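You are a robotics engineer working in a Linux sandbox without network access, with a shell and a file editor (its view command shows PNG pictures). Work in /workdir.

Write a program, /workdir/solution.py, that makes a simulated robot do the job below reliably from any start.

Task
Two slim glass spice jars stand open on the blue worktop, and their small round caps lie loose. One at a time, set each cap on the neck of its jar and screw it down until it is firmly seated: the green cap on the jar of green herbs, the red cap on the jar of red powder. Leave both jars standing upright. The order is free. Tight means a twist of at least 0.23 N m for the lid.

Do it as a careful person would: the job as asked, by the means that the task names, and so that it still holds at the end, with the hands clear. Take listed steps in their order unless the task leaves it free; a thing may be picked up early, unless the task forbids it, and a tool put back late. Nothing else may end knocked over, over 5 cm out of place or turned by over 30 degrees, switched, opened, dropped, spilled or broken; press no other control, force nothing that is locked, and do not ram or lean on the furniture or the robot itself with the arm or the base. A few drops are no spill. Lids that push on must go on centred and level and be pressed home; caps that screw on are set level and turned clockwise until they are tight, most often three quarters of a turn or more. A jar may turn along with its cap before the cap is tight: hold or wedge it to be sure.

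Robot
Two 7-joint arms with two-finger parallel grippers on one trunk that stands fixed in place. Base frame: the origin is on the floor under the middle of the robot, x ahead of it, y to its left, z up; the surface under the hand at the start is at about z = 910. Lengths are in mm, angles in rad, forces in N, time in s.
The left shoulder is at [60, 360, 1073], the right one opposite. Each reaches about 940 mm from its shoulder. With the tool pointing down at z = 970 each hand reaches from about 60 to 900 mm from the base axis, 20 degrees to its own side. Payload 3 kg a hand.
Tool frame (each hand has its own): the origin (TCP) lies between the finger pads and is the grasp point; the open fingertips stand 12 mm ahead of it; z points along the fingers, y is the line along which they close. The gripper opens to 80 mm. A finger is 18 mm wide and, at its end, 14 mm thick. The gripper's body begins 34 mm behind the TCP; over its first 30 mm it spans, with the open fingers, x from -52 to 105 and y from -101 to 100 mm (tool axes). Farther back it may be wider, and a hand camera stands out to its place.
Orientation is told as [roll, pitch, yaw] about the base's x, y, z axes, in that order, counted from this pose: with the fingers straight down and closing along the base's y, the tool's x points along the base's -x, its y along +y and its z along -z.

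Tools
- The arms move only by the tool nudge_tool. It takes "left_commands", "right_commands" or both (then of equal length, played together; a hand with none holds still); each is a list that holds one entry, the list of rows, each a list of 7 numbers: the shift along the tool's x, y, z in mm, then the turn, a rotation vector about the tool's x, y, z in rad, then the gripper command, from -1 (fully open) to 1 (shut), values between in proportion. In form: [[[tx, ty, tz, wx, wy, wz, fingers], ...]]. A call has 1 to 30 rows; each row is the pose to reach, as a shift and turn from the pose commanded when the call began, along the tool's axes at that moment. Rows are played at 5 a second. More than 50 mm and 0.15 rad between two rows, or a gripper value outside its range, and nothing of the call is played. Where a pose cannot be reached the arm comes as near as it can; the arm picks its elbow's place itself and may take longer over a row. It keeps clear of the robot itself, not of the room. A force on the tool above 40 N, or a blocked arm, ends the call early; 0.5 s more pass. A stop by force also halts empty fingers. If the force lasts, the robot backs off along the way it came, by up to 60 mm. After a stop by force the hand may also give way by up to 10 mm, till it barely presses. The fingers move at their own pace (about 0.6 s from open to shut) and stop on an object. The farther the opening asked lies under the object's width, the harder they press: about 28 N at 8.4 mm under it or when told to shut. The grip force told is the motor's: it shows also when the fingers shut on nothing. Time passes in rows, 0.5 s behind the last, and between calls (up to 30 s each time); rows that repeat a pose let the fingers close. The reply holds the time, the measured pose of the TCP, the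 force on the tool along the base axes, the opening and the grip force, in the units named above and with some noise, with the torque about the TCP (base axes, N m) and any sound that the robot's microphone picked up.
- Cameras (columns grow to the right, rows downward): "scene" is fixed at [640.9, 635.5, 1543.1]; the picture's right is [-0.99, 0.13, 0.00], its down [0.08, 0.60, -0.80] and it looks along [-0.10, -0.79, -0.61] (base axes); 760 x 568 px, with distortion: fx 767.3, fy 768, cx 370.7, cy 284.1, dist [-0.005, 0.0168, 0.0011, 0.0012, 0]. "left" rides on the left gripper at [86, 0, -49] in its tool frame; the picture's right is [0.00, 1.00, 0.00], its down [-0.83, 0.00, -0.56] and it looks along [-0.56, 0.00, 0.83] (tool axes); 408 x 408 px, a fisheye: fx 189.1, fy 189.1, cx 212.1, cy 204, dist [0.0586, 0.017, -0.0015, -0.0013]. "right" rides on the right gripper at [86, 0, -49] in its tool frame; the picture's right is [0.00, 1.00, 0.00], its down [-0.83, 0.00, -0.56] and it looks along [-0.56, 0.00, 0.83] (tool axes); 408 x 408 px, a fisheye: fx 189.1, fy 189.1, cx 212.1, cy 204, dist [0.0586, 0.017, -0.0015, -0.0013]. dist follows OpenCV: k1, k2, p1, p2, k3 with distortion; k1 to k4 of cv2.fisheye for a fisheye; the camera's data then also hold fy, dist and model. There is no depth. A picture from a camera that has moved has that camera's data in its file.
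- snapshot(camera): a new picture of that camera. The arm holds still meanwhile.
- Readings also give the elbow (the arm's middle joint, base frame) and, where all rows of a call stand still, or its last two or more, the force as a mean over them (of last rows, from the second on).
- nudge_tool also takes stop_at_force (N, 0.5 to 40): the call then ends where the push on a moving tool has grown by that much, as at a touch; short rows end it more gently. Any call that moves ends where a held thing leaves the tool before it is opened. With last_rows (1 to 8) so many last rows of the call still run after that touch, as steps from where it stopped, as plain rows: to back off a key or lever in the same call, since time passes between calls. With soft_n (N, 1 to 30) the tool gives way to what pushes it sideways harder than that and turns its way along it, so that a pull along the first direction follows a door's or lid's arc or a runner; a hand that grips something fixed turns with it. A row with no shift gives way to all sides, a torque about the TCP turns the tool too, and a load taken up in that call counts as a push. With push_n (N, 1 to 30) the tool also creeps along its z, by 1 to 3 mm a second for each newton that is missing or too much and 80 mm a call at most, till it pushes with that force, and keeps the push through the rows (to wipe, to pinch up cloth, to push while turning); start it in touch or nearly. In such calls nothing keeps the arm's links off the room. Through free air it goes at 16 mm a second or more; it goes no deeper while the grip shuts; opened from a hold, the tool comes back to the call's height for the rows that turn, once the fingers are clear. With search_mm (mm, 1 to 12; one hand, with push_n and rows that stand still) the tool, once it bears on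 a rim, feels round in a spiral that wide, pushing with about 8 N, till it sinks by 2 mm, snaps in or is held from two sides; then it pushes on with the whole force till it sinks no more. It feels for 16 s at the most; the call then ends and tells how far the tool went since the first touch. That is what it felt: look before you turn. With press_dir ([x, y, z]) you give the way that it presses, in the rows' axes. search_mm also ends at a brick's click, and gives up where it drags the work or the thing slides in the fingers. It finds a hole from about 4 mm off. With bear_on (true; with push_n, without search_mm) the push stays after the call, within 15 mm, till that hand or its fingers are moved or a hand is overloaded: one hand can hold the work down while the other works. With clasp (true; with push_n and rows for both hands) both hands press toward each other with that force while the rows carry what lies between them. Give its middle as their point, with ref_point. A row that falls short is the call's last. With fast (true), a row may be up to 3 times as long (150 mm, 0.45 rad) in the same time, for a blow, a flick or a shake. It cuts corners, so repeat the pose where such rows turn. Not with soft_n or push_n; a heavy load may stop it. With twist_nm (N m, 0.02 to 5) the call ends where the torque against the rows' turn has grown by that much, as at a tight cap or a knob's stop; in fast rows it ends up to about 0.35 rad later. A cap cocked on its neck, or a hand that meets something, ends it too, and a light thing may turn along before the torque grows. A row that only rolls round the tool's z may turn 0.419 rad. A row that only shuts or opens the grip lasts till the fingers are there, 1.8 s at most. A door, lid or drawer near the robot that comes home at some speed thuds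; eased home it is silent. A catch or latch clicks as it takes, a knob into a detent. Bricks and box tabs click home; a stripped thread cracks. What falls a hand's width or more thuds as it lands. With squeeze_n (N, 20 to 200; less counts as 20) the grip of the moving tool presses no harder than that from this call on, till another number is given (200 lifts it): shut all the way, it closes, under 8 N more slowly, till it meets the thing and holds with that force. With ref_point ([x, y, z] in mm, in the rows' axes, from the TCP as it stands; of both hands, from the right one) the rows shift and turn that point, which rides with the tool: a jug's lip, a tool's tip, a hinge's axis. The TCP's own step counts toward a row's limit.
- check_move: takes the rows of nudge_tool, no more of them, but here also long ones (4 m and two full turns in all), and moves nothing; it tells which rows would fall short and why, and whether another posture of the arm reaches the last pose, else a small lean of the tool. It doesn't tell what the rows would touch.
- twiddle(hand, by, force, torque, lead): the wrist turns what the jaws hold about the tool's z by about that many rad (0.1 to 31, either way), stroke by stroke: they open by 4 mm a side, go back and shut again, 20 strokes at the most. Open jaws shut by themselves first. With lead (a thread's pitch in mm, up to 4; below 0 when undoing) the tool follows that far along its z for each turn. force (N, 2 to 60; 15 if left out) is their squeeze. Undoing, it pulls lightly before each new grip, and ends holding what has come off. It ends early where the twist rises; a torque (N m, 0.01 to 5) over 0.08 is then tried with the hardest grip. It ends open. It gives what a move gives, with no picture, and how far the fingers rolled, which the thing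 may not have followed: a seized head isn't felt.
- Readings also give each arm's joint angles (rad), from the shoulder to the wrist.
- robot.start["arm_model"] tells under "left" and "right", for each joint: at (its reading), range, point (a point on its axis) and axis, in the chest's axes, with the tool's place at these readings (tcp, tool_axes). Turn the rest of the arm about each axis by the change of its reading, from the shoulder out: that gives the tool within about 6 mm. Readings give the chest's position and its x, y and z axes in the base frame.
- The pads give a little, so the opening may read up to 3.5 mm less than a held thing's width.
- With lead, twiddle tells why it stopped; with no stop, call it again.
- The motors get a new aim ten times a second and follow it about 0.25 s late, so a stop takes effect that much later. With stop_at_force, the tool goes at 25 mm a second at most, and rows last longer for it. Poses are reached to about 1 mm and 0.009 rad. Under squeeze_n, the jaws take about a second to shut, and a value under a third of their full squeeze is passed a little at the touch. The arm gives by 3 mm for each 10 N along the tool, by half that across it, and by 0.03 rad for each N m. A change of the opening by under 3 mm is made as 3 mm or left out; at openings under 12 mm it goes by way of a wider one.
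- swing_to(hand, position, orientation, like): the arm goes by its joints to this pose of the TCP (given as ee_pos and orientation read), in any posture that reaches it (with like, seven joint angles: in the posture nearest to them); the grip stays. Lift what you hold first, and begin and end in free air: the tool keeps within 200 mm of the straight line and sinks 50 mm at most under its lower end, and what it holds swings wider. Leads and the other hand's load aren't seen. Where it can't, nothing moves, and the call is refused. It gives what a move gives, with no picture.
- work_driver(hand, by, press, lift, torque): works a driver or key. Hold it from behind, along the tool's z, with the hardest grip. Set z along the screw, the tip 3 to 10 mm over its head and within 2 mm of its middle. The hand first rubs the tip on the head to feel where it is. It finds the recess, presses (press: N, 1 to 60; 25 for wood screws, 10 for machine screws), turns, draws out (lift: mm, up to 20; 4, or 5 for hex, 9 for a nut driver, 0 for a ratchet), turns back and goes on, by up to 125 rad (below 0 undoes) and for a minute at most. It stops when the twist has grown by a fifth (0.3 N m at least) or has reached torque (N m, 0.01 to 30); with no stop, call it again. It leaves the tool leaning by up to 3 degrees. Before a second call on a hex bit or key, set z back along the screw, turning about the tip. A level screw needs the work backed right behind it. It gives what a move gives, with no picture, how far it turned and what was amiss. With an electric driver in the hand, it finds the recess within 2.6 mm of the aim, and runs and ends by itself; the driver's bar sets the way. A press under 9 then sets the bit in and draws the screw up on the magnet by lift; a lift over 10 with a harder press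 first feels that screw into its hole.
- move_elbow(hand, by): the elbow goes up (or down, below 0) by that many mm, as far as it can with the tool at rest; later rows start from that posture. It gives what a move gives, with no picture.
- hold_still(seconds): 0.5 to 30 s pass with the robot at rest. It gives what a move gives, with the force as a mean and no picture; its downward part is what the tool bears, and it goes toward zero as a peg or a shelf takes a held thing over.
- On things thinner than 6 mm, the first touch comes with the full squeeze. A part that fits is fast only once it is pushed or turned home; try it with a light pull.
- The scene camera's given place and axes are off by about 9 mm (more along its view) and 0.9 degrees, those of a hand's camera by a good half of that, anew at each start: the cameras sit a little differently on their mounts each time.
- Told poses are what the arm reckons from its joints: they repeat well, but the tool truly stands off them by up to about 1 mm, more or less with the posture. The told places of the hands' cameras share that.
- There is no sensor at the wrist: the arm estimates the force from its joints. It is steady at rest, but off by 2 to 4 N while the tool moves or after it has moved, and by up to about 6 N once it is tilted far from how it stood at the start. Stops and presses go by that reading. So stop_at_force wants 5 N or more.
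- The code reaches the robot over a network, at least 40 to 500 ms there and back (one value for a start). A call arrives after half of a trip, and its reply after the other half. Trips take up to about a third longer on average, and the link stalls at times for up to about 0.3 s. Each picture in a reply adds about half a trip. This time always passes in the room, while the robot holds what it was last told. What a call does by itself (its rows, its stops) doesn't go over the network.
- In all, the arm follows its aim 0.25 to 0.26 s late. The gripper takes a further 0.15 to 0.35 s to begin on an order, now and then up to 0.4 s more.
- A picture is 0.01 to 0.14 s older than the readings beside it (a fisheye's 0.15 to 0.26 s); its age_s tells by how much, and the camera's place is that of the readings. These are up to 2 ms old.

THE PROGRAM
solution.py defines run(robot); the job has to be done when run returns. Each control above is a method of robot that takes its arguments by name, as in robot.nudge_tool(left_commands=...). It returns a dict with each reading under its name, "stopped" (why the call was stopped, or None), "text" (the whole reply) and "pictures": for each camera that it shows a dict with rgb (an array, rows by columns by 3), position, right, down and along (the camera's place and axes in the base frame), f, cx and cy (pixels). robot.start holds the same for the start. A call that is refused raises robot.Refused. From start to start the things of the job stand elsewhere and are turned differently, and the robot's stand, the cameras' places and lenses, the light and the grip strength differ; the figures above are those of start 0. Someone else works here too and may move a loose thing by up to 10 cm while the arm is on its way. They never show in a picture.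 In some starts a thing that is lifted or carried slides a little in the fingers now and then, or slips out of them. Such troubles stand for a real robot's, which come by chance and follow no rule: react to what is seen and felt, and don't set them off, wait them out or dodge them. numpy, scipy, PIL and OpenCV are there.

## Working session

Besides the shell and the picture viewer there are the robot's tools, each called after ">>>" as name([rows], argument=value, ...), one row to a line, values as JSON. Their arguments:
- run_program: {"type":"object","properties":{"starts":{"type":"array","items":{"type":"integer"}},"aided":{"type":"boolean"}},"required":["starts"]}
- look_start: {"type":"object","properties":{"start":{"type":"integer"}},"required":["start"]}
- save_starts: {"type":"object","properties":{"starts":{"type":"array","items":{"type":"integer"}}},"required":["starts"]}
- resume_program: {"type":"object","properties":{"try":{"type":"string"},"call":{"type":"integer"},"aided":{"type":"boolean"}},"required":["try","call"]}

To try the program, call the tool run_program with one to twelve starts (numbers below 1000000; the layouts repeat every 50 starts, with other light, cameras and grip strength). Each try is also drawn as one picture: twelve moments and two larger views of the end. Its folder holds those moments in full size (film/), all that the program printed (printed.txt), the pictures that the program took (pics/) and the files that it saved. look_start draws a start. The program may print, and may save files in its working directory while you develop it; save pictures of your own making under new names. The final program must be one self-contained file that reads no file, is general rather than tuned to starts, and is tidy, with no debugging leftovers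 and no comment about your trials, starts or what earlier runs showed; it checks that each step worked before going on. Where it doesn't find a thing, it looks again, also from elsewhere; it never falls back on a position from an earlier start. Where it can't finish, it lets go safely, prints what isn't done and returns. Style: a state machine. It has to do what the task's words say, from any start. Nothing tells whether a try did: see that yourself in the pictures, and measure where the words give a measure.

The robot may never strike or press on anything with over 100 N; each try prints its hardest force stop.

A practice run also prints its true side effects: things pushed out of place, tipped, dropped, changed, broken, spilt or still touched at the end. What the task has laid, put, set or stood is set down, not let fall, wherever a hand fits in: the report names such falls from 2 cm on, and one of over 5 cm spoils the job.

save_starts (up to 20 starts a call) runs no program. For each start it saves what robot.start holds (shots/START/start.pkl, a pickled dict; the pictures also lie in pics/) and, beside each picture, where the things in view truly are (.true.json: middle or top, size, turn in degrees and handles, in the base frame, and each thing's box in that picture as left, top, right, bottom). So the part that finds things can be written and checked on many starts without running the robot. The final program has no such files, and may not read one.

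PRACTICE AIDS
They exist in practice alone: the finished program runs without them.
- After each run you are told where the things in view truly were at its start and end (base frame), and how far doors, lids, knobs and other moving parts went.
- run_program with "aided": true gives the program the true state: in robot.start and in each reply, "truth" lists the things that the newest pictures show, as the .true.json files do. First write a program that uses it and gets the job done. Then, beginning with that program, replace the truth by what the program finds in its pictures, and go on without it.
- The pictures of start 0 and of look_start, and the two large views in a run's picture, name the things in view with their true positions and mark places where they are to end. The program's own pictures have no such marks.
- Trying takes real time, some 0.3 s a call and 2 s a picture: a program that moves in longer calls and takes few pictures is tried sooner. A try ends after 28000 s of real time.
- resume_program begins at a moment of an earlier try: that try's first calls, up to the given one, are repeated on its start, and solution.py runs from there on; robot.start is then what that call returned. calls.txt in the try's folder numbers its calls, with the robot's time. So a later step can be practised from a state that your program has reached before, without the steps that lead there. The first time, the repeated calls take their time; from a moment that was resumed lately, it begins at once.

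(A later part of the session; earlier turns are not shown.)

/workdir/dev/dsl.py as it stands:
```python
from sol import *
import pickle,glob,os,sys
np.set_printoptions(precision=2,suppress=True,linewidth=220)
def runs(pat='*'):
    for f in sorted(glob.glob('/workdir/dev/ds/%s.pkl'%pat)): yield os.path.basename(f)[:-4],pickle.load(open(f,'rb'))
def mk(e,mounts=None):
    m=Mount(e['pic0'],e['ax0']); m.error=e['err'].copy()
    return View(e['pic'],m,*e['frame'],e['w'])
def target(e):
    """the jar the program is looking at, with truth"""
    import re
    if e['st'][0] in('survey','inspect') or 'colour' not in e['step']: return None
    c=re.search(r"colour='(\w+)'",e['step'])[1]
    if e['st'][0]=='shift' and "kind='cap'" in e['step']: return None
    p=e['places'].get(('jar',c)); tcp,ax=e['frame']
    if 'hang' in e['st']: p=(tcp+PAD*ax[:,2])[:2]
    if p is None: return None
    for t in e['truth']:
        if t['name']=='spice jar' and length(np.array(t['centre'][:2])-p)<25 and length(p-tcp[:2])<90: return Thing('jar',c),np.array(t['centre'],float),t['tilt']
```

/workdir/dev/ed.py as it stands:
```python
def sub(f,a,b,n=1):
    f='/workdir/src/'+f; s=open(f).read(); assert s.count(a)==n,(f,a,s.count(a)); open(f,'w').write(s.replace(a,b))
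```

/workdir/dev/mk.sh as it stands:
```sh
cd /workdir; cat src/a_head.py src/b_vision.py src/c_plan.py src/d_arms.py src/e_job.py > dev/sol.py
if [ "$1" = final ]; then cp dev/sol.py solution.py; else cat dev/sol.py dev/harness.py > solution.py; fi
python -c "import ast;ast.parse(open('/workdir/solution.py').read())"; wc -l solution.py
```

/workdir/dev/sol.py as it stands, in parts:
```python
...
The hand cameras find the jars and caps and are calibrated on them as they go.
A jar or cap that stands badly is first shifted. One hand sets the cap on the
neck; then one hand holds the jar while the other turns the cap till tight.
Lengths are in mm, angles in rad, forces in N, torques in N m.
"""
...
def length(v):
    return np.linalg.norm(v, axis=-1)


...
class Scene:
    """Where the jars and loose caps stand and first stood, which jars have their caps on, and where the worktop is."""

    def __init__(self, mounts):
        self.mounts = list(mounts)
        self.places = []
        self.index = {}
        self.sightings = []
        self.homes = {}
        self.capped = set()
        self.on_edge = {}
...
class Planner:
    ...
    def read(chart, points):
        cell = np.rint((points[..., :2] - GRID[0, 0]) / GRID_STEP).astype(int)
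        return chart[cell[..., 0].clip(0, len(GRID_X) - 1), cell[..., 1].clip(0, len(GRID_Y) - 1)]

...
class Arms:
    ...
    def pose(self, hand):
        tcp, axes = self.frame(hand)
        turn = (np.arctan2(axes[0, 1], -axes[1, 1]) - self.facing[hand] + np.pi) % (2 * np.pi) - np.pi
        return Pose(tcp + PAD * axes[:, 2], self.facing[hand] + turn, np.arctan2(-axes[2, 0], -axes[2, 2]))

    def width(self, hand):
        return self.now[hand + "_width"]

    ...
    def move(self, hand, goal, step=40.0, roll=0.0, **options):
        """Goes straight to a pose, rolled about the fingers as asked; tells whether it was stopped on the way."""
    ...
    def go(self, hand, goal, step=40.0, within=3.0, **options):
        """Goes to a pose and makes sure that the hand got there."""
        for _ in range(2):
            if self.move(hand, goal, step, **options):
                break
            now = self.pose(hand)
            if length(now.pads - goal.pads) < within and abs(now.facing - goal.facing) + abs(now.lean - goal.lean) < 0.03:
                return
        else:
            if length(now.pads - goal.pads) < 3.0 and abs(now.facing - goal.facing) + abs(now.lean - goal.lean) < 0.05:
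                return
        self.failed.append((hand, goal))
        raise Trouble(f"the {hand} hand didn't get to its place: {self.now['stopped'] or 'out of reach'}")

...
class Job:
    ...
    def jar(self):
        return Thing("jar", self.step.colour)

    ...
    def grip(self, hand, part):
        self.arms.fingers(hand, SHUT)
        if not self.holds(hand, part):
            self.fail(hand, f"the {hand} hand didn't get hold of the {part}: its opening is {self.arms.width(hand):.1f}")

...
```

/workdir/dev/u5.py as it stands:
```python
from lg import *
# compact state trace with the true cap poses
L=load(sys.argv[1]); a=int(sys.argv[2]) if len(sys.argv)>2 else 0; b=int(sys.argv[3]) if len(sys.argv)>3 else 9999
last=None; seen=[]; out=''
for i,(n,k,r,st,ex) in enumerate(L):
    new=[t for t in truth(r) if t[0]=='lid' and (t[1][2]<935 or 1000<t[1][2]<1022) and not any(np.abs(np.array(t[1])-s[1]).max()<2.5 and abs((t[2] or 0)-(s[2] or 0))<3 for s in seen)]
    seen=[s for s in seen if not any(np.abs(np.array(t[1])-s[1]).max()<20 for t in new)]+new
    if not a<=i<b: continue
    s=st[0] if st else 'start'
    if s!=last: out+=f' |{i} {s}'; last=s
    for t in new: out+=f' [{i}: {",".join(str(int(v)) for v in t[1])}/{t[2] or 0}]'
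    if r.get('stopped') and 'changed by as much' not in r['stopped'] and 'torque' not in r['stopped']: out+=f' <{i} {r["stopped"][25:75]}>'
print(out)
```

```bash
cd /workdir/dev && cat ed.py && cat > /tmp/e.py <<'EOF'
from ed import sub
sub('a_head.py','''A jar or cap that stands badly is first shifted. One hand sets the cap on the
neck; then one hand holds the jar while the other turns the cap till tight.
Lengths''','''A jar or cap that stands badly is first shifted, and a cap that doesn't lie on
its open end is righted. One hand sets the cap on the neck; then one hand holds
the jar while the other turns the cap till tight. Shifted jars are put back.
Lengths''')
sub('b_vision.py','''    """Where the jars and loose caps stand and first stood, which jars have their caps on, and where the worktop is."""
''','''    """What is known of the worktop and the things on it.

    homes: where each thing was first found. capped: the colours whose cap sits on its jar.
    on_edge: the axis of each cap that stands on its edge. blue: a chart of the bare worktop.
    """
''')
sub('d_arms.py','''        for _ in range(2):
            if self.move(hand, goal, step, **options):
                break
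            now = self.pose(hand)
            if length(now.pads - goal.pads) < within and abs(now.facing - goal.facing) + abs(now.lean - goal.lean) < 0.03:
                return
        else:
            if length(now.pads - goal.pads) < 3.0 and abs(now.facing - goal.facing) + abs(now.lean - goal.lean) < 0.05:
                return
''','''        for distance, angle in ((within, 0.03), (3.0, 0.05)):
            if self.move(hand, goal, step, **options):
                break
            now = self.pose(hand)
            askew = abs(now.facing - goal.facing) + abs(now.lean - goal.lean)
            if length(now.pads - goal.pads) < distance and askew < angle:
                return
''')
sub('e_job.py','''f"the {hand} hand didn't get hold of the {part}: its opening is {self.arms.width(hand):.1f}")''','''f"the {hand} hand missed the {part}: its opening is {self.arms.width(hand):.1f}")''')
EOF
PYTHONPATH=. python /tmp/e.py && cd /workdir && awk 'length>120 {print FILENAME": "FNR": "length}' src/*.py; cat > /tmp/unused.py <<'EOF'
import ast,re,sys
s=open('/workdir/dev/sol.py').read(); t=ast.parse(s)
names=set()
for n in ast.walk(t):
    if isinstance(n,(ast.FunctionDef,ast.ClassDef)): names.add(n.name)
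    if isinstance(n,ast.Name) and isinstance(n.ctx,ast.Store): names.add(n.id)
    if isinstance(n,ast.Attribute) and isinstance(n.ctx,ast.Store): names.add(n.attr)
    if isinstance(n,ast.alias): names.add(n.asname or n.name)
    if isinstance(n,ast.arg): names.add(n.arg)
for n in sorted(names):
    if len(re.findall(r'\b%s\b'%re.escape(n),s))<2: print('once:',n)
# per function unused locals
for f in ast.walk(t):
    if isinstance(f,ast.FunctionDef):
        st={n.id for n in ast.walk(f) if isinstance(n,ast.Name) and isinstance(n.ctx,ast.Store)}|{a.arg for a in f.args.args}
        ld={n.id for n in ast.walk(f) if isinstance(n,ast.Name) and isinstance(n.ctx,ast.Load)}
        u=st-ld-{'_','self'}
        if u: print(f.name,u)
# undefined globals
import builtins
allst={n.id for n in ast.walk(t) if isinstance(n,ast.Name) and isinstance(n.ctx,ast.Store)}|names|{h.name for h in ast.walk(t) if isinstance(h,ast.ExceptHandler)}
print({n.id for n in ast.walk(t) if isinstance(n,ast.Name) and isinstance(n.ctx,ast.Load)}-allst-set(dir(builtins)))
EOF
sh dev/mk.sh; python /tmp/unused.py; cat /tmp/q4.out | tail -n +17 | cut -c1-200; tail -n +12 /tmp/q4b.out | cut -c1-200
```

```text
def sub(f,a,b,n=1):
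    f='/workdir/src/'+f; s=open(f).read(); assert s.count(a)==n,(f,a,s.count(a)); open(f,'w').write(s.replace(a,b))
1360 solution.py
once: __getitem__
set()
030_start13 3  gc 0.9(5) rc 1.0(6) gj 0.9(6) rj 0.3(6) |  0.77/0.00 0.88/0.22 0.73/0.11 0.87/0.19  
```

```bash
sleep 500; cat /tmp/q4.out | tail -n +17 | cut -c1-200; tail -n +12 /tmp/q4b.out | cut -c1-200; pgrep -f q4.py
```

```text
030_start13 3  gc 0.9(5) rc 1.0(6) gj 0.9(6) rj 0.3(6) |  0.77/0.00 0.88/0.22 0.73/0.11 0.87/0.19  
030_start14 3  gc 1.8(6) rc 1.2(4) gj 4.0(3) |  0.91/0.00 0.88/0.15 0.79/0.12 -/0.30 MISS [('jar', 'red')] 
030_start15 3  gc 0.2(6) rc 1.3(4) gj 1.1(3) rj 2.3(4) |  0.90/0.00 0.87/0.34 0.80/0.12 0.81/0.22  
030_start17 3  gc 1.9(4) rc 1.5(6) gj 2.9(5) rj 2.2(6) |  0.86/0.00 0.91/0.26 0.82/0.13 0.89/0.21  
030_start18 3  gc 0.1(6) rc 1.1(4) gj 1.3(6) rj 0.0(4) |  0.91/0.01 0.85/0.35 0.87/0.17 0.84/0.24  
030_start19 3  gc 1.7(5) rc 1.2(5) gj 1.2(6) rj 1.8(6) |  0.87/0.01 0.75/0.30 0.80/0.11 0.84/0.25  
030_start2 3  gc 0.4(6) rc 0.7(4) gj 0.1(5) rj 1.4(2) |  0.91/0.01 0.87/0.31 0.84/0.14 0.71/0.27  
030_start20 3  gc 1.0(4) rc 0.9(6) gj 1.1(4) rj 0.4(6) |  0.86/0.00 0.90/0.17 0.79/0.08 0.89/0.15  
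030_start21 3  gc 0.9(5) rc 0.5(6) gj 1.1(6) rj 1.1(6) |  0.89/0.00 0.89/0.36 0.87/0.12 0.87/0.25  
030_start22 3  gc 0.7(3) rc 1.6(6) gj 1.4(6) rj 0.5(3) |  0.87/0.00 0.89/0.35 0.78/0.09 0.81/0.11  
030_start22 142  gj 2.4(6) rj 0.3(4) |  -/0.14 -/0.18 0.88/0.21 0.83/0.15 MISS [('cap', 'red')] CAPPED {'green'} vs 2
030_start66 3  gc 1.6(4) rc 0.7(6) gj 2.2(3) rj 1.9(5) |  0.87/0.01 0.80/0.28 0.80/0.13 0.77/0.20  
035_start13 3  gc 0.9(5) rc 0.9(6) gj 0.6(6) rj 0.7(4) |  0.76/0.00 0.88/0.22 0.72/0.11 0.87/0.21  
035_start23 3  gc 2.4(6) rc 0.9(6) gj 0.6(6) rj 0.7(4) |  0.90/0.00 0.84/0.31 0.86/0.16 0.80/0.24  
035_start24 3  gc 0.5(5) rc 0.3(6) gj 0.2(6) rj 0.9(4) |  0.88/0.00 0.91/0.31 0.88/0.08 0.82/0.16  
035_start25 3  gc 1.5(6) rc 0.7(6) gj 1.2(6) rj 2.3(4) |  0.89/0.00 0.90/0.28 0.83/0.11 0.77/0.23  
035_start26 3  gc 0.4(6) rc 0.5(5) gj 1.2(6) rj 0.9(5) |  0.90/0.00 0.87/0.23 0.76/0.10 0.72/0.22  
035_start27 3  gc 2.9(5) rc 2.7(5) gj 2.1(4) rj 0.7(4) |  0.87/0.00 0.69/0.33 0.78/0.17 0.78/0.21  
035_start28 3  gc 1.2(3) rc 0.6(6) gj 0.4(6) rj 0.8(6) |  0.84/0.01 0.91/0.28 0.87/0.10 0.82/0.17  
035_start29 3  gc 0.7(5) rc 1.0(5) gj 0.6(6) rj 0.9(2) |  0.86/0.00 0.77/0.34 0.86/0.15 0.83/0.19  
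035_start30 3  gc 1.2(6) rc 0.9(6) gj 0.2(6) rj 1.3(6) |  0.89/0.00 0.91/0.21 0.83/0.11 0.87/0.19  
035_start31 3  gc 1.2(4) rc 0.5(6) gj 0.8(6) rj 0.7(6) |  0.86/0.01 0.91/0.20 0.87/0.08 0.87/0.18  
035_start32 3  gc 0.7(6) rc 1.0(6) gj 2.2(6) rj 0.7(4) |  0.91/0.00 0.89/0.35 0.88/0.15 0.85/0.21  
035_start34 3  gc 0.5(6) rc 0.9(5) gj 0.6(4) rj 0.7(5) |  0.90/0.02 0.87/0.27 0.81/0.14 0.84/0.20  
038_start20 3  gc 1.1(4) rc 0.4(6) gj 1.2(3) rj 0.5(6) |  0.86/0.00 0.90/0.15 0.79/0.09 0.88/0.15  
038_start24 3  gc 0.6(5) rc 0.0(6) gj 0.4(6) rj 1.0(4) |  0.88/0.00 0.91/0.30 0.87/0.08 0.82/0.17  
038_start3 3  gc 1.7(5) rc 0.8(5) gj 1.9(6) rj 0.8(4) |  0.88/0.01 0.81/0.38 0.77/0.12 0.81/0.22  
038_start33 3  gc 1.5(6) rc 0.2(6) gj 0.6(6) rj 1.1(2) |  0.90/0.00 0.90/0.33 0.80/0.13 0.83/0.23  
038_start36 3  gc 0.5(6) rc 0.8(6) gj 0.5(6) rj 3.3(4) |  0.89/0.00 0.79/0.38 0.82/0.19 0.83/0.22  
038_start53 3  gc 3.4(5) rc 1.9(5) gj 3.7(6) rj 0.5(3) |  0.88/0.00 0.77/0.36 0.76/0.12 0.78/0.22  
038_start70 3  gc 1.0(4) rc 0.6(6) gj 0.9(3) rj 0.8(6) |  0.86/0.01 0.91/0.16 0.76/0.06 0.89/0.14  
038_start74 3  gc 0.5(4) rc 0.2(6) gj 0.5(6) rj 1.2(4) |  0.87/0.00 0.91/0.37 0.87/0.09 0.78/0.12  
042_start7 3  gc 0.9(4) rc 0.2(6) gj 0.1(6) rj 0.4(6) |  0.86/0.00 0.90/0.23 0.87/0.07 0.85/0.12  
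042_start7 120  rc 1.3(6) gj 0.9(6) rj 1.1(6) |  -/0.45 0.90/0.27 0.87/0.28 0.77/0.11 MISS [('cap', 'green')] 
042_start7 193  rc 1.4(6) gj 0.5(4) rj 0.9(4) |  -/0.45 0.90/0.30 0.82/0.30 0.73/0.11 MISS [('cap', 'green')] 
042_start7 263  rc 1.4(4) gj 0.7(6) rj 0.3(4) |  -/0.44 0.86/0.33 0.81/0.27 0.75/0.11 MISS [('cap', 'green')] 
042_start7 289  rc 1.4(4) gj 2.5(5) rj 1.3(4) |  -/0.46 0.86/0.35 0.81/0.29 0.78/0.13 MISS [('cap', 'green')] 
042_start7 315  rc 1.7(4) gj 1.7(5) rj 1.1(4) |  -/0.47 0.86/0.34 0.82/0.27 0.78/0.11 MISS [('cap', 'green')] 
042_start7 341  rc 1.6(4) gj 1.9(5) rj 0.9(4) |  -/0.44 0.86/0.34 0.82/0.27 0.77/0.10 MISS [('cap', 'green')] 
042_start7 367  rc 1.2(4) gj 0.6(5) rj 1.0(4) |  -/0.46 0.86/0.32 0.80/0.28 0.78/0.11 MISS [('cap', 'green')] 
042_start7 393  rc 1.3(4) gj 1.4(6) rj 0.5(4) |  -/0.48 0.86/0.35 0.82/0.29 0.78/0.10 MISS [('cap', 'green')] 
042_start7 419  rc 2.3(4) gj 1.4(6) rj 0.3(4) |  -/0.45 0.86/0.34 0.81/0.29 0.77/0.12 MISS [('cap', 'green')] 
042_start7 445  rc 1.0(4) gj 0.8(5) rj 0.2(4) |  -/0.48 0.86/0.34 0.81/0.29 0.76/0.10 MISS [('cap', 'green')] 
042_start7 471  rc 0.8(4) gj 2.3(6) rj 0.7(4) |  -/0.44 0.86/0.33 0.81/0.28 0.76/0.12 MISS [('cap', 'green')] 
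042_start7 497  rc 1.1(4) gj 0.3(6) rj 1.7(4) |  -/0.48 0.86/0.34 0.81/0.30 0.77/0.10 MISS [('cap', 'green')] 
042_start7 523  rc 1.0(4) gj 0.9(5) rj 0.8(4) |  -/0.49 0.86/0.32 0.81/0.27 0.77/0.10 MISS [('cap', 'green')] 
042_start7 550  rc 1.4(4) gj 1.0(6) rj 0.9(4) |  -/0.47 0.86/0.34 0.81/0.29 0.75/0.09 MISS [('cap', 'green')] 
042_start7 576  rc 1.2(4) gj 1.4(5) rj 0.4(4) |  -/0.47 0.86/0.33 0.81/0.25 0.77/0.12 MISS [('cap', 'green')] 
042_start7 602  rc 0.7(4) gj 0.6(5) rj 0.6(4) |  -/0.47 0.86/0.33 0.81/0.29 0.76/0.10 MISS [('cap', 'green')] 
042_start7 628  rc 2.5(4) gj 1.9(6) rj 0.7(4) |  -/0.49 0.86/0.34 0.80/0.30 0.77/0.11 MISS [('cap', 'green')] 
```

```bash
cd /workdir/dev && head -c 1500 ../runs/042_start7/printed.txt; echo; python u5.py 042_start7 2>&1 | cut -c1-1500
```

```text
FAULT moved fetch_cap ('jar', 'green') [-12.  -1.] at call 42
fetch_cap: the green jar doesn't show where it should
FAULT moved take ('cap', 'green') [ 10. -17.] at call 74
fetch_cap: the left hand didn't get to its place: stopped in row 5 (left hand): the force on the tool changed by as much as was asked; the commanded pose now lies on the row's line, as far along as the tool got
FAULT drop green [-3.  -0.4] 0.0 at call 112
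set_on: injected
shift: the red jar has slid in the fingers
choose: no way found to get at the jars and caps
choose: no way found to get at the jars and caps
choose: no way found to get at the jars and caps
choose: no way found to get at the jars and caps
choose: no way found to get at the jars and caps
choose: no way found to get at the jars and caps
choose: no way found to get at the jars and caps
choose: no way found to get at the jars and caps
choose: no way found to get at the jars and caps
choose: no way found to get at the jars and caps
choose: no way found to get at the jars and caps
choose: no way found to get at the jars and caps
choose: no way found to get at the jars and caps
choose: no way found to get at the jars and caps
choose: no way found to get at the jars and caps
choose: no way found to get at the jars and caps
Not screwed on: green and red

 |0 start [0: 520,138,919/0] [0: 520,-62,919/0] |1 survey |16 shift |42 fetch_cap |47 recover |49 survey |63 fetch_cap |77 recover |79 survey |93 fetch_cap |112 set_on [113: 517,-61,919/0] [113: 458,-376,930/90] [114: 403,-626,930/90] |115 recover |119 survey |140 inspect |144 shift |190 recover |192 survey |213 inspect |217 shift [226: 518,-61,924/0] [227: 514,-33,924/0] [228: 512,-6,924/0] [229: 512,22,924/0] [230: 509,50,924/0] [231: 507,78,924/0] [232: 505,106,924/0] [233: 503,134,924/0] [234: 501,161,924/0] [235: 499,191,924/0] [236: 500,191,919/0] |261 recover |262 survey |283 inspect |287 recover |288 survey |309 inspect |313 recover |314 survey |335 inspect |339 recover |340 survey |361 inspect |365 recover |366 survey |387 inspect |391 recover |392 survey |413 inspect |417 recover |418 survey |439 inspect |443 recover |444 survey |465 inspect |469 recover |470 survey |491 inspect |495 recover |496 survey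 |517 inspect |521 recover |522 survey |543 inspect |548 recover |549 survey |570 inspect |574 recover |575 survey |596 inspect |600 recover |601 survey |622 inspect |626 recover |627 survey |648 inspect |652 leave
```

```bash
cd /workdir && cp -r src dev/src_v5 && sh dev/mk.sh && pgrep -f q4.py; free -m | head -2
```

```text
1360 solution.py
               total        used        free      shared  buff/cache   available
Mem:            3984         354        3094          13         770        3630
```

>>> run_program(starts=[100,103,104,105,106,107,133,135,136,137,138,139])

```text
start 100: the program ran to its end; ended at 402 s after 255 calls; force stops 0; side effects: none; picture: runs/043_start100/film.png
truly, at the start (base frame, mm): spice jar middle [798.0, 105.0, 960.0], turned -117.0 degrees; spice jar middle [765.0, 32.0, 960.0], turned 79.0 degrees; cooker oven dial middle [498.0, 342.0, 857.0], turned to 0.0 degrees (shut 0.0, open 260.0); lid middle [570.0, 159.0, 919.0], turned -90.0 degrees; lid middle [570.0, -41.0, 919.0], turned -90.0 degrees; cooker front right knob middle [498.0, 473.0, 857.0], turned to 180.0 degrees (shut 180.0, open 0.0); cooker back right knob middle [498.0, 604.0, 857.0], turned to 180.0 degrees (shut 180.0, open 0.0); corner drawer middle [655.0, -285.0, 770.0], slid to 0.0 (shut 0.0, open 380.0)
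truly, at the end (base frame, mm): spice jar middle [800.0, 104.0, 960.0], turned -120.0 degrees; spice jar middle [766.0, 28.0, 960.0], turned 74.0 degrees; batter bowl middle [427.0, -711.0, 978.0], turned -66.0 degrees; cooker front right knob middle [498.0, 473.0, 857.0], turned to 180.0 degrees (shut 180.0, open 0.0); cooker oven dial middle [498.0, 342.0, 857.0], turned to 0.0 degrees (shut 0.0, open 260.0); cooker back right knob middle [498.0, 604.0, 857.0], turned to 180.0 degrees (shut 180.0, open 0.0)
truly, parts that move: cooker oven dial turns from 0 (shut) to 260 (open) degrees: 0 at the start, 0 to 0 on the way, 0 at the end; cooker front right knob turns from 180 (shut) to 0 (open) degrees: 180 at the start, 180 to 180 on the way, 180 at the end; cooker back right knob turns from 180 (shut) to 0 (open) degrees: 180 at the start, 180 to 180 on the way, 180 at the end; corner drawer slides from 0 (shut) to 380 (open) mm: 0 at the start, 0 to 0 on the way, 0 at the end; cooker-side drawer slides from 0 (shut) to 380 (open) mm: 0 at the start, 0 to 0 on the way, 0 at the end
Both caps are on tight.

start 103: the program ran to its end; ended at 321 s after 146 calls; force stops 0; side effects: none; picture: runs/043_start103/film.png
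truly, at the start (base frame, mm): spice jar middle [547.0, -54.0, 960.0], turned -154.0 degrees; spice jar middle [490.0, -267.0, 960.0], turned 178.0 degrees; lid middle [467.0, 20.0, 919.0], turned -90.0 degrees; lid middle [467.0, -180.0, 919.0], turned -90.0 degrees; cooker-side drawer middle [605.0, 80.0, 771.0], slid to 0.0 (shut 0.0, open 380.0); batter bowl middle [377.0, -710.0, 978.0], turned -66.0 degrees; cooker oven dial middle [448.0, 342.0, 857.0], turned to 0.0 degrees (shut 0.0, open 260.0)
truly, at the end (base frame, mm): spice jar middle [546.0, -53.0, 960.0], turned -156.0 degrees; spice jar middle [490.0, -265.0, 960.0], turned 163.0 degrees; lid middle [490.0, -265.0, 1004.0], turned -17.0 degrees; cooker front right knob middle [448.0, 473.0, 857.0], turned to 180.0 degrees (shut 180.0, open 0.0); batter bowl middle [377.0, -710.0, 978.0], turned -66.0 degrees; cooker oven dial middle [448.0, 342.0, 857.0], turned to 0.0 degrees (shut 0.0, open 260.0)
truly, parts that move: cooker-side drawer slides from 0 (shut) to 380 (open) mm: 0 at the start, 0 to 0 on the way, 0 at the end; cooker oven dial turns from 0 (shut) to 260 (open) degrees: 0 at the start, 0 to 0 on the way, 0 at the end; cooker front right knob turns from 180 (shut) to 0 (open) degrees: 180 at the start, 180 to 180 on the way, 180 at the end; corner drawer slides from 0 (shut) to 380 (open) mm: 0 at the start, 0 to 0 on the way, 0 at the end; cooker back right knob turns from 180 (shut) to 0 (open) degrees: 180 at the start, 180 to 180 on the way, 180 at the end
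Both caps are on tight.

start 104: the program ran to its end; ended at 401 s after 228 calls; force stops 0; side effects: none; picture: runs/043_start104/film.png
truly, at the start (base frame, mm): spice jar middle [711.0, 227.0, 960.0], turned -80.0 degrees; spice jar middle [769.0, -58.0, 960.0], turned 163.0 degrees; lid middle [570.0, -60.0, 919.0], turned -90.0 degrees; lid middle [570.0, 140.0, 919.0], turned -90.0 degrees; cooker oven dial middle [498.0, 342.0, 857.0], turned to 0.0 degrees (shut 0.0, open 260.0); corner drawer middle [655.0, -285.0, 770.0], slid to 0.0 (shut 0.0, open 380.0); cooker front right knob middle [498.0, 473.0, 857.0], turned to 180.0 degrees (shut 180.0, open 0.0)
truly, at the end (base frame, mm): spice jar middle [693.0, 196.0, 960.0], turned -88.0 degrees; spice jar middle [769.0, -57.0, 960.0], turned 161.0 degrees; batter bowl middle [427.0, -710.0, 978.0], turned -66.0 degrees; cooker front right knob middle [498.0, 473.0, 857.0], turned to 180.0 degrees (shut 180.0, open 0.0); cooker oven dial middle [498.0, 342.0, 857.0], turned to 0.0 degrees (shut 0.0, open 260.0); cooker back right knob middle [498.0, 604.0, 857.0], turned to 180.0 degrees (shut 180.0, open 0.0)
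truly, parts that move: cooker oven dial turns from 0 (shut) to 260 (open) degrees: 0 at the start, 0 to 0 on the way, 0 at the end; corner drawer slides from 0 (shut) to 380 (open) mm: 0 at the start, 0 to 0 on the way, 0 at the end; cooker front right knob turns from 180 (shut) to 0 (open) degrees: 180 at the start, 180 to 180 on the way, 180 at the end; cooker-side drawer slides from 0 (shut) to 380 (open) mm: 0 at the start, 0 to 0 on the way, 0 at the end; cooker back right knob turns from 180 (shut) to 0 (open) degrees: 180 at the start, 180 to 180 on the way, 180 at the end
Both caps are on tight.

start 105: the program ran to its end; ended at 475 s after 255 calls; force stops 0; side effects: none; picture: runs/043_start105/film.png
truly, at the start (base frame, mm): spice jar middle [728.0, 166.0, 960.0], turned -166.0 degrees; spice jar middle [766.0, 71.0, 960.0], turned 0.0 degrees; cooker front right knob middle [498.0, 473.0, 857.0], turned to 180.0 degrees (shut 180.0, open 0.0); cooker oven dial middle [498.0, 342.0, 857.0], turned to 0.0 degrees (shut 0.0, open 260.0); lid middle [570.0, -11.0, 919.0], turned -90.0 degrees; lid middle [570.0, 189.0, 919.0], turned -90.0 degrees; cooker back right knob middle [498.0, 604.0, 857.0], turned to 180.0 degrees (shut 180.0, open 0.0); red canister lid middle [1000.0, -331.0, 1065.0], turned -90.0 degrees; red canister middle [1000.0, -331.0, 990.0], turned -90.0 degrees; corner drawer middle [655.0, -285.0, 770.0], slid to 0.0 (shut 0.0, open 380.0)
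truly, at the end (base frame, mm): spice jar middle [727.0, 166.0, 960.0], turned -168.0 degrees; spice jar middle [765.0, 71.0, 960.0], turned -2.0 degrees; batter bowl middle [427.0, -711.0, 978.0], turned -66.0 degrees; cooker front right knob middle [498.0, 473.0, 857.0], turned to 180.0 degrees (shut 180.0, open 0.0); cooker oven dial middle [498.0, 342.0, 857.0], turned to 0.0 degrees (shut 0.0, open 260.0); cooker back right knob middle [498.0, 604.0, 857.0], turned to 180.0 degrees (shut 180.0, open 0.0)
truly, parts that move: cooker front right knob turns from 180 (shut) to 0 (open) degrees: 180 at the start, 180 to 180 on the way, 180 at the end; cooker oven dial turns from 0 (shut) to 260 (open) degrees: 0 at the start, 0 to 0 on the way, 0 at the end; cooker back right knob turns from 180 (shut) to 0 (open) degrees: 180 at the start, 180 to 180 on the way, 180 at the end; corner drawer slides from 0 (shut) to 380 (open) mm: 0 at the start, 0 to 0 on the way, 0 at the end; cooker-side drawer slides from 0 (shut) to 380 (open) mm: 0 at the start, 0 to 0 on the way, 0 at the end
Both caps are on tight.

start 106: the program ran to its end; ended at 391 s after 215 calls; force stops 0; side effects: none; picture: runs/043_start106/film.png
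truly, at the start (base frame, mm): spice jar middle [498.0, -143.0, 960.0], turned 151.0 degrees; spice jar middle [482.0, -311.0, 960.0], turned -158.0 degrees; lid middle [570.0, 100.0, 919.0], turned -90.0 degrees; lid middle [570.0, -100.0, 919.0], turned -90.0 degrees; batter bowl middle [427.0, -760.0, 978.0], turned -66.0 degrees; corner drawer middle [655.0, -335.0, 770.0], slid to 0.0 (shut 0.0, open 380.0)
truly, at the end (base frame, mm): spice jar middle [494.0, -136.0, 960.0], turned 149.0 degrees; spice jar middle [483.0, -311.0, 960.0], turned -165.0 degrees; lid middle [483.0, -311.0, 1004.0], turned -7.0 degrees; cooker front right knob middle [498.0, 423.0, 857.0], turned to 180.0 degrees (shut 180.0, open 0.0); lid middle [494.0, -136.0, 1004.0], turned -2.0 degrees; cooker back right knob middle [498.0, 554.0, 857.0], turned to 180.0 degrees (shut 180.0, open 0.0); cooker oven dial middle [498.0, 292.0, 857.0], turned to 0.0 degrees (shut 0.0, open 260.0); batter bowl middle [427.0, -760.0, 978.0], turned -66.0 degrees
truly, parts that move: corner drawer slides from 0 (shut) to 380 (open) mm: 0 at the start, 0 to 0 on the way, 0 at the end; cooker oven dial turns from 0 (shut) to 260 (open) degrees: 0 at the start, 0 to 0 on the way, 0 at the end; cooker-side drawer slides from 0 (shut) to 380 (open) mm: 0 at the start, 0 to 0 on the way, 0 at the end; cooker front right knob turns from 180 (shut) to 0 (open) degrees: 180 at the start, 180 to 180 on the way, 180 at the end; cooker back right knob turns from 180 (shut) to 0 (open) degrees: 180 at the start, 180 to 180 on the way, 180 at the end
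Both caps are on tight.

start 107: the program ran to its end; ended at 488 s after 252 calls; force stops 0; side effects: none; picture: runs/043_start107/film.png
truly, at the start (base frame, mm): spice jar middle [642.0, -27.0, 960.0], turned 12.0 degrees; spice jar middle [728.0, -175.0, 960.0], turned -153.0 degrees; lid middle [520.0, 138.0, 919.0], turned -90.0 degrees; lid middle [520.0, -62.0, 919.0], turned -90.0 degrees; cooker oven dial middle [448.0, 342.0, 857.0], turned to 0.0 degrees (shut 0.0, open 260.0)
truly, at the end (base frame, mm): spice jar middle [641.0, -26.0, 960.0], turned 11.0 degrees; spice jar middle [728.0, -175.0, 960.0], turned -152.0 degrees; cooker front right knob middle [448.0, 473.0, 857.0], turned to 180.0 degrees (shut 180.0, open 0.0); batter bowl middle [377.0, -711.0, 978.0], turned -66.0 degrees; cooker oven dial middle [448.0, 342.0, 857.0], turned to 0.0 degrees (shut 0.0, open 260.0)
truly, parts that move: cooker oven dial turns from 0 (shut) to 260 (open) degrees: 0 at the start, 0 to 0 on the way, 0 at the end; cooker-side drawer slides from 0 (shut) to 380 (open) mm: 0 at the start, 0 to 0 on the way, 0 at the end; cooker front right knob turns from 180 (shut) to 0 (open) degrees: 180 at the start, 180 to 180 on the way, 180 at the end; corner drawer slides from 0 (shut) to 380 (open) mm: 0 at the start, 0 to 0 on the way, 0 at the end; cooker back right knob turns from 180 (shut) to 0 (open) degrees: 180 at the start, 180 to 180 on the way, 180 at the end
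shift: the red jar has slid in the fingers
hold_jar: the red jar doesn't show where it should
Both caps are on tight.

start 133: the program ran to its end; ended at 288 s after 146 calls; force stops 0; side effects: none; picture: runs/043_start133/film.png
truly, at the start (base frame, mm): spice jar middle [662.0, -193.0, 960.0], turned -120.0 degrees; spice jar middle [527.0, -251.0, 960.0], turned -72.0 degrees; lid middle [573.0, 20.0, 919.0], turned -90.0 degrees; lid middle [573.0, -180.0, 919.0], turned -90.0 degrees; batter bowl middle [477.0, -710.0, 978.0], turned -66.0 degrees
truly, at the end (base frame, mm): spice jar middle [661.0, -192.0, 960.0], turned -122.0 degrees; spice jar middle [525.0, -251.0, 960.0], turned -82.0 degrees; lid middle [525.0, -251.0, 1004.0], turned -10.0 degrees; batter bowl middle [477.0, -710.0, 978.0], turned -66.0 degrees; cooker front right knob middle [548.0, 473.0, 857.0], turned to 180.0 degrees (shut 180.0, open 0.0); cooker oven dial middle [548.0, 342.0, 857.0], turned to 0.0 degrees (shut 0.0, open 260.0); baking sheet middle [151.0, -699.0, 915.0], turned -90.0 degrees; cooker back right knob middle [548.0, 604.0, 857.0], turned to 180.0 degrees (shut 180.0, open 0.0)
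truly, parts that move: cooker oven dial turns from 0 (shut) to 260 (open) degrees: 0 at the start, 0 to 0 on the way, 0 at the end; cooker-side drawer slides from 0 (shut) to 380 (open) mm: 0 at the start, 0 to 0 on the way, 0 at the end; cooker front right knob turns from 180 (shut) to 0 (open) degrees: 180 at the start, 180 to 180 on the way, 180 at the end; corner drawer slides from 0 (shut) to 380 (open) mm: 0 at the start, 0 to 0 on the way, 0 at the end; cooker back right knob turns from 180 (shut) to 0 (open) degrees: 180 at the start, 180 to 180 on the way, 180 at the end
Both caps are on tight.

start 135: the program ran to its end; ended at 335 s after 178 calls; force stops 0; side effects: none; picture: runs/043_start135/film.png
truly, at the start (base frame, mm): spice jar middle [720.0, -72.0, 960.0], turned 98.0 degrees; spice jar middle [551.0, -290.0, 960.0], turned -76.0 degrees; lid middle [465.0, 20.0, 919.0], turned -90.0 degrees; lid middle [465.0, -180.0, 919.0], turned -90.0 degrees; cooker oven dial middle [448.0, 342.0, 857.0], turned to 0.0 degrees (shut 0.0, open 260.0); cooker-side drawer middle [606.0, 80.0, 771.0], slid to 0.0 (shut 0.0, open 380.0)
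truly, at the end (base frame, mm): spice jar middle [690.0, -90.0, 960.0], turned 97.0 degrees; spice jar middle [550.0, -290.0, 960.0], turned -77.0 degrees; lid middle [550.0, -290.0, 1004.0], turned -1.0 degrees; cooker front right knob middle [448.0, 473.0, 857.0], turned to 180.0 degrees (shut 180.0, open 0.0); batter bowl middle [377.0, -711.0, 978.0], turned -66.0 degrees; cooker oven dial middle [448.0, 342.0, 857.0], turned to 0.0 degrees (shut 0.0, open 260.0); cooker back right knob middle [448.0, 604.0, 857.0], turned to 180.0 degrees (shut 180.0, open 0.0)
truly, parts that move: cooker oven dial turns from 0 (shut) to 260 (open) degrees: 0 at the start, 0 to 0 on the way, 0 at the end; cooker-side drawer slides from 0 (shut) to 380 (open) mm: 0 at the start, 0 to 0 on the way, 0 at the end; cooker front right knob turns from 180 (shut) to 0 (open) degrees: 180 at the start, 180 to 180 on the way, 180 at the end; cooker back right knob turns from 180 (shut) to 0 (open) degrees: 180 at the start, 180 to 180 on the way, 180 at the end; corner drawer slides from 0 (shut) to 380 (open) mm: 0 at the start, 0 to 0 on the way, 0 at the end
Both caps are on tight.

start 136: the program ran to its end; ended at 300 s after 156 calls; force stops 0; side effects: none; picture: runs/043_start136/film.png
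truly, at the start (base frame, mm): spice jar middle [575.0, -106.0, 960.0], turned -142.0 degrees; spice jar middle [477.0, -256.0, 960.0], turned 8.0 degrees; lid middle [570.0, -214.0, 919.0], turned -90.0 degrees; lid middle [570.0, -14.0, 919.0], turned -90.0 degrees; cooker-side drawer middle [655.0, 80.0, 771.0], slid to 0.0 (shut 0.0, open 380.0); cooker oven dial middle [498.0, 342.0, 857.0], turned to 0.0 degrees (shut 0.0, open 260.0)
truly, at the end (base frame, mm): spice jar middle [575.0, -107.0, 960.0], turned -144.0 degrees; spice jar middle [477.0, -257.0, 960.0], turned 6.0 degrees; lid middle [477.0, -257.0, 1004.0], turned -2.0 degrees; batter bowl middle [427.0, -710.0, 978.0], turned -66.0 degrees; cooker front right knob middle [498.0, 473.0, 857.0], turned to 180.0 degrees (shut 180.0, open 0.0); cooker oven dial middle [498.0, 342.0, 857.0], turned to 0.0 degrees (shut 0.0, open 260.0)
truly, parts that move: cooker-side drawer slides from 0 (shut) to 380 (open) mm: 0 at the start, 0 to 0 on the way, 0 at the end; cooker oven dial turns from 0 (shut) to 260 (open) degrees: 0 at the start, 0 to 0 on the way, 0 at the end; cooker front right knob turns from 180 (shut) to 0 (open) degrees: 180 at the start, 180 to 180 on the way, 180 at the end; corner drawer slides from 0 (shut) to 380 (open) mm: 0 at the start, 0 to 0 on the way, 0 at the end; cooker back right knob turns from 180 (shut) to 0 (open) degrees: 180 at the start, 180 to 180 on the way, 180 at the end
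Both caps are on tight.

start 137: the program ran to its end; ended at 402 s after 237 calls; force stops 0; side effects: none; picture: runs/043_start137/film.png
truly, at the start (base frame, mm): spice jar middle [728.0, 194.0, 960.0], turned -39.0 degrees; spice jar middle [772.0, 43.0, 960.0], turned 96.0 degrees; lid middle [620.0, 8.0, 919.0], turned -90.0 degrees; lid middle [620.0, 208.0, 919.0], turned -90.0 degrees; cooker oven dial middle [548.0, 342.0, 857.0], turned to 0.0 degrees (shut 0.0, open 260.0); cooker front right knob middle [548.0, 473.0, 857.0], turned to 180.0 degrees (shut 180.0, open 0.0); cooker back right knob middle [548.0, 604.0, 857.0], turned to 180.0 degrees (shut 180.0, open 0.0)
truly, at the end (base frame, mm): spice jar middle [696.0, 179.0, 960.0], turned -44.0 degrees; spice jar middle [772.0, 44.0, 960.0], turned 90.0 degrees; batter bowl middle [477.0, -711.0, 978.0], turned -66.0 degrees; cooker front right knob middle [548.0, 473.0, 857.0], turned to 180.0 degrees (shut 180.0, open 0.0); cooker oven dial middle [548.0, 342.0, 857.0], turned to 0.0 degrees (shut 0.0, open 260.0); baking sheet middle [150.0, -699.0, 915.0], turned -90.0 degrees; cooker back right knob middle [548.0, 604.0, 857.0], turned to 180.0 degrees (shut 180.0, open 0.0)
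truly, parts that move: cooker oven dial turns from 0 (shut) to 260 (open) degrees: 0 at the start, 0 to 0 on the way, 0 at the end; cooker front right knob turns from 180 (shut) to 0 (open) degrees: 180 at the start, 180 to 180 on the way, 180 at the end; cooker back right knob turns from 180 (shut) to 0 (open) degrees: 180 at the start, 180 to 180 on the way, 180 at the end; cooker-side drawer slides from 0 (shut) to 380 (open) mm: 0 at the start, 0 to 0 on the way, 0 at the end; corner drawer slides from 0 (shut) to 380 (open) mm: 0 at the start, 0 to 0 on the way, 0 at the end
Both caps are on tight.

start 138: the program ran to its end; ended at 518 s after 256 calls; force stops 0; side effects: none; picture: runs/043_start138/film.png
truly, at the start (base frame, mm): spice jar middle [728.0, 69.0, 960.0], turned 11.0 degrees; spice jar middle [696.0, -135.0, 960.0], turned 103.0 degrees; lid middle [520.0, 144.0, 919.0], turned -90.0 degrees; lid middle [520.0, -56.0, 919.0], turned -90.0 degrees; cooker oven dial middle [448.0, 342.0, 857.0], turned to 0.0 degrees (shut 0.0, open 260.0); cooker-side drawer middle [606.0, 80.0, 771.0], slid to 0.0 (shut 0.0, open 380.0)
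truly, at the end (base frame, mm): spice jar middle [726.0, 69.0, 960.0], turned 0.0 degrees; spice jar middle [695.0, -134.0, 960.0], turned 98.0 degrees; batter bowl middle [377.0, -711.0, 978.0], turned -66.0 degrees; cooker front right knob middle [448.0, 473.0, 857.0], turned to 180.0 degrees (shut 180.0, open 0.0); cooker oven dial middle [448.0, 342.0, 857.0], turned to 0.0 degrees (shut 0.0, open 260.0); cooker back right knob middle [448.0, 604.0, 857.0], turned to 180.0 degrees (shut 180.0, open 0.0)
truly, parts that move: cooker oven dial turns from 0 (shut) to 260 (open) degrees: 0 at the start, 0 to 0 on the way, 0 at the end; cooker-side drawer slides from 0 (shut) to 380 (open) mm: 0 at the start, 0 to 0 on the way, 0 at the end; cooker front right knob turns from 180 (shut) to 0 (open) degrees: 180 at the start, 180 to 180 on the way, 180 at the end; corner drawer slides from 0 (shut) to 380 (open) mm: 0 at the start, 0 to 0 on the way, 0 at the end; cooker back right knob turns from 180 (shut) to 0 (open) degrees: 180 at the start, 180 to 180 on the way, 180 at the end
shift: the green jar has slid in the fingers
Both caps are on tight.

start 139: the program ran to its end; ended at 332 s after 170 calls; force stops 0; side effects: none; picture: runs/043_start139/film.png
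truly, at the start (base frame, mm): spice jar middle [702.0, -64.0, 960.0], turned 83.0 degrees; spice jar middle [575.0, -148.0, 960.0], turned 168.0 degrees; lid middle [520.0, 198.0, 919.0], turned -90.0 degrees; lid middle [520.0, -2.0, 919.0], turned -90.0 degrees
truly, at the end (base frame, mm): spice jar middle [701.0, -65.0, 960.0], turned 76.0 degrees; spice jar middle [544.0, -165.0, 960.0], turned 165.0 degrees; cooker front right knob middle [448.0, 473.0, 857.0], turned to 180.0 degrees (shut 180.0, open 0.0); batter bowl middle [377.0, -711.0, 978.0], turned -66.0 degrees; cooker oven dial middle [448.0, 342.0, 857.0], turned to 0.0 degrees (shut 0.0, open 260.0); lid middle [544.0, -165.0, 1004.0], turned -5.0 degrees; cooker back right knob middle [448.0, 604.0, 857.0], turned to 180.0 degrees (shut 180.0, open 0.0)
truly, parts that move: cooker-side drawer slides from 0 (shut) to 380 (open) mm: 0 at the start, 0 to 0 on the way, 0 at the end; cooker oven dial turns from 0 (shut) to 260 (open) degrees: 0 at the start, 0 to 0 on the way, 0 at the end; cooker front right knob turns from 180 (shut) to 0 (open) degrees: 180 at the start, 180 to 180 on the way, 180 at the end; cooker back right knob turns from 180 (shut) to 0 (open) degrees: 180 at the start, 180 to 180 on the way, 180 at the end; corner drawer slides from 0 (shut) to 380 (open) mm: 0 at the start, 0 to 0 on the way, 0 at the end
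Both caps are on tight.
```

```bash
cd /workdir/dev && cat sm.py | head -40; python u5.py 043_start107 | cut -c1-900
```

```text
# short summary of runs
from lg import *
import glob,os
for d in sorted(glob.glob('/workdir/runs/%s_start*'%sys.argv[1]),key=lambda s:int(s.split('start')[1])):
    L=load(d); taps=[]; prev=None; sh=0; fmax=0
    for name,k,r,st,ex in L[1:]:
        s=st[0] if st else None
        if s=='set_on' and prev!='set_on': taps.append(0)
        if s=='set_on' and k.get('stop_at_force'): taps[-1]+=1
        if s=='shift' and prev!='shift': sh+=1
        prev=s
        for h in('left','right'):
            if h+'_ft_force' in r: fmax=max(fmax,np.linalg.norm(r[h+'_ft_force']))
    tilt=max([t['tilt'] for e in L for t in e[2].get('truth') or [] if t['name']=='spice jar'] or [-1])
    print(os.path.basename(d),'calls',len(L),'pics',sum(e[0]=='snapshot' for e in L),'taps',taps,'F%.0f'%fmax,'jartilt',tilt,'|',open(d+'/printed.txt').read().replace('\n',' | ')[:int(sys.argv[2]) if len(sys.argv)>2 else 0])
 |0 start |1 survey |16 shift |32 recover |34 survey |48 shift |72 fetch_cap |90 set_on |93 hold_jar |103 screw |130 release |139 fetch_cap |155 set_on |159 hold_jar |167 recover |170 survey |184 hold_jar |193 screw |218 release |226 shift |252 leave
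```

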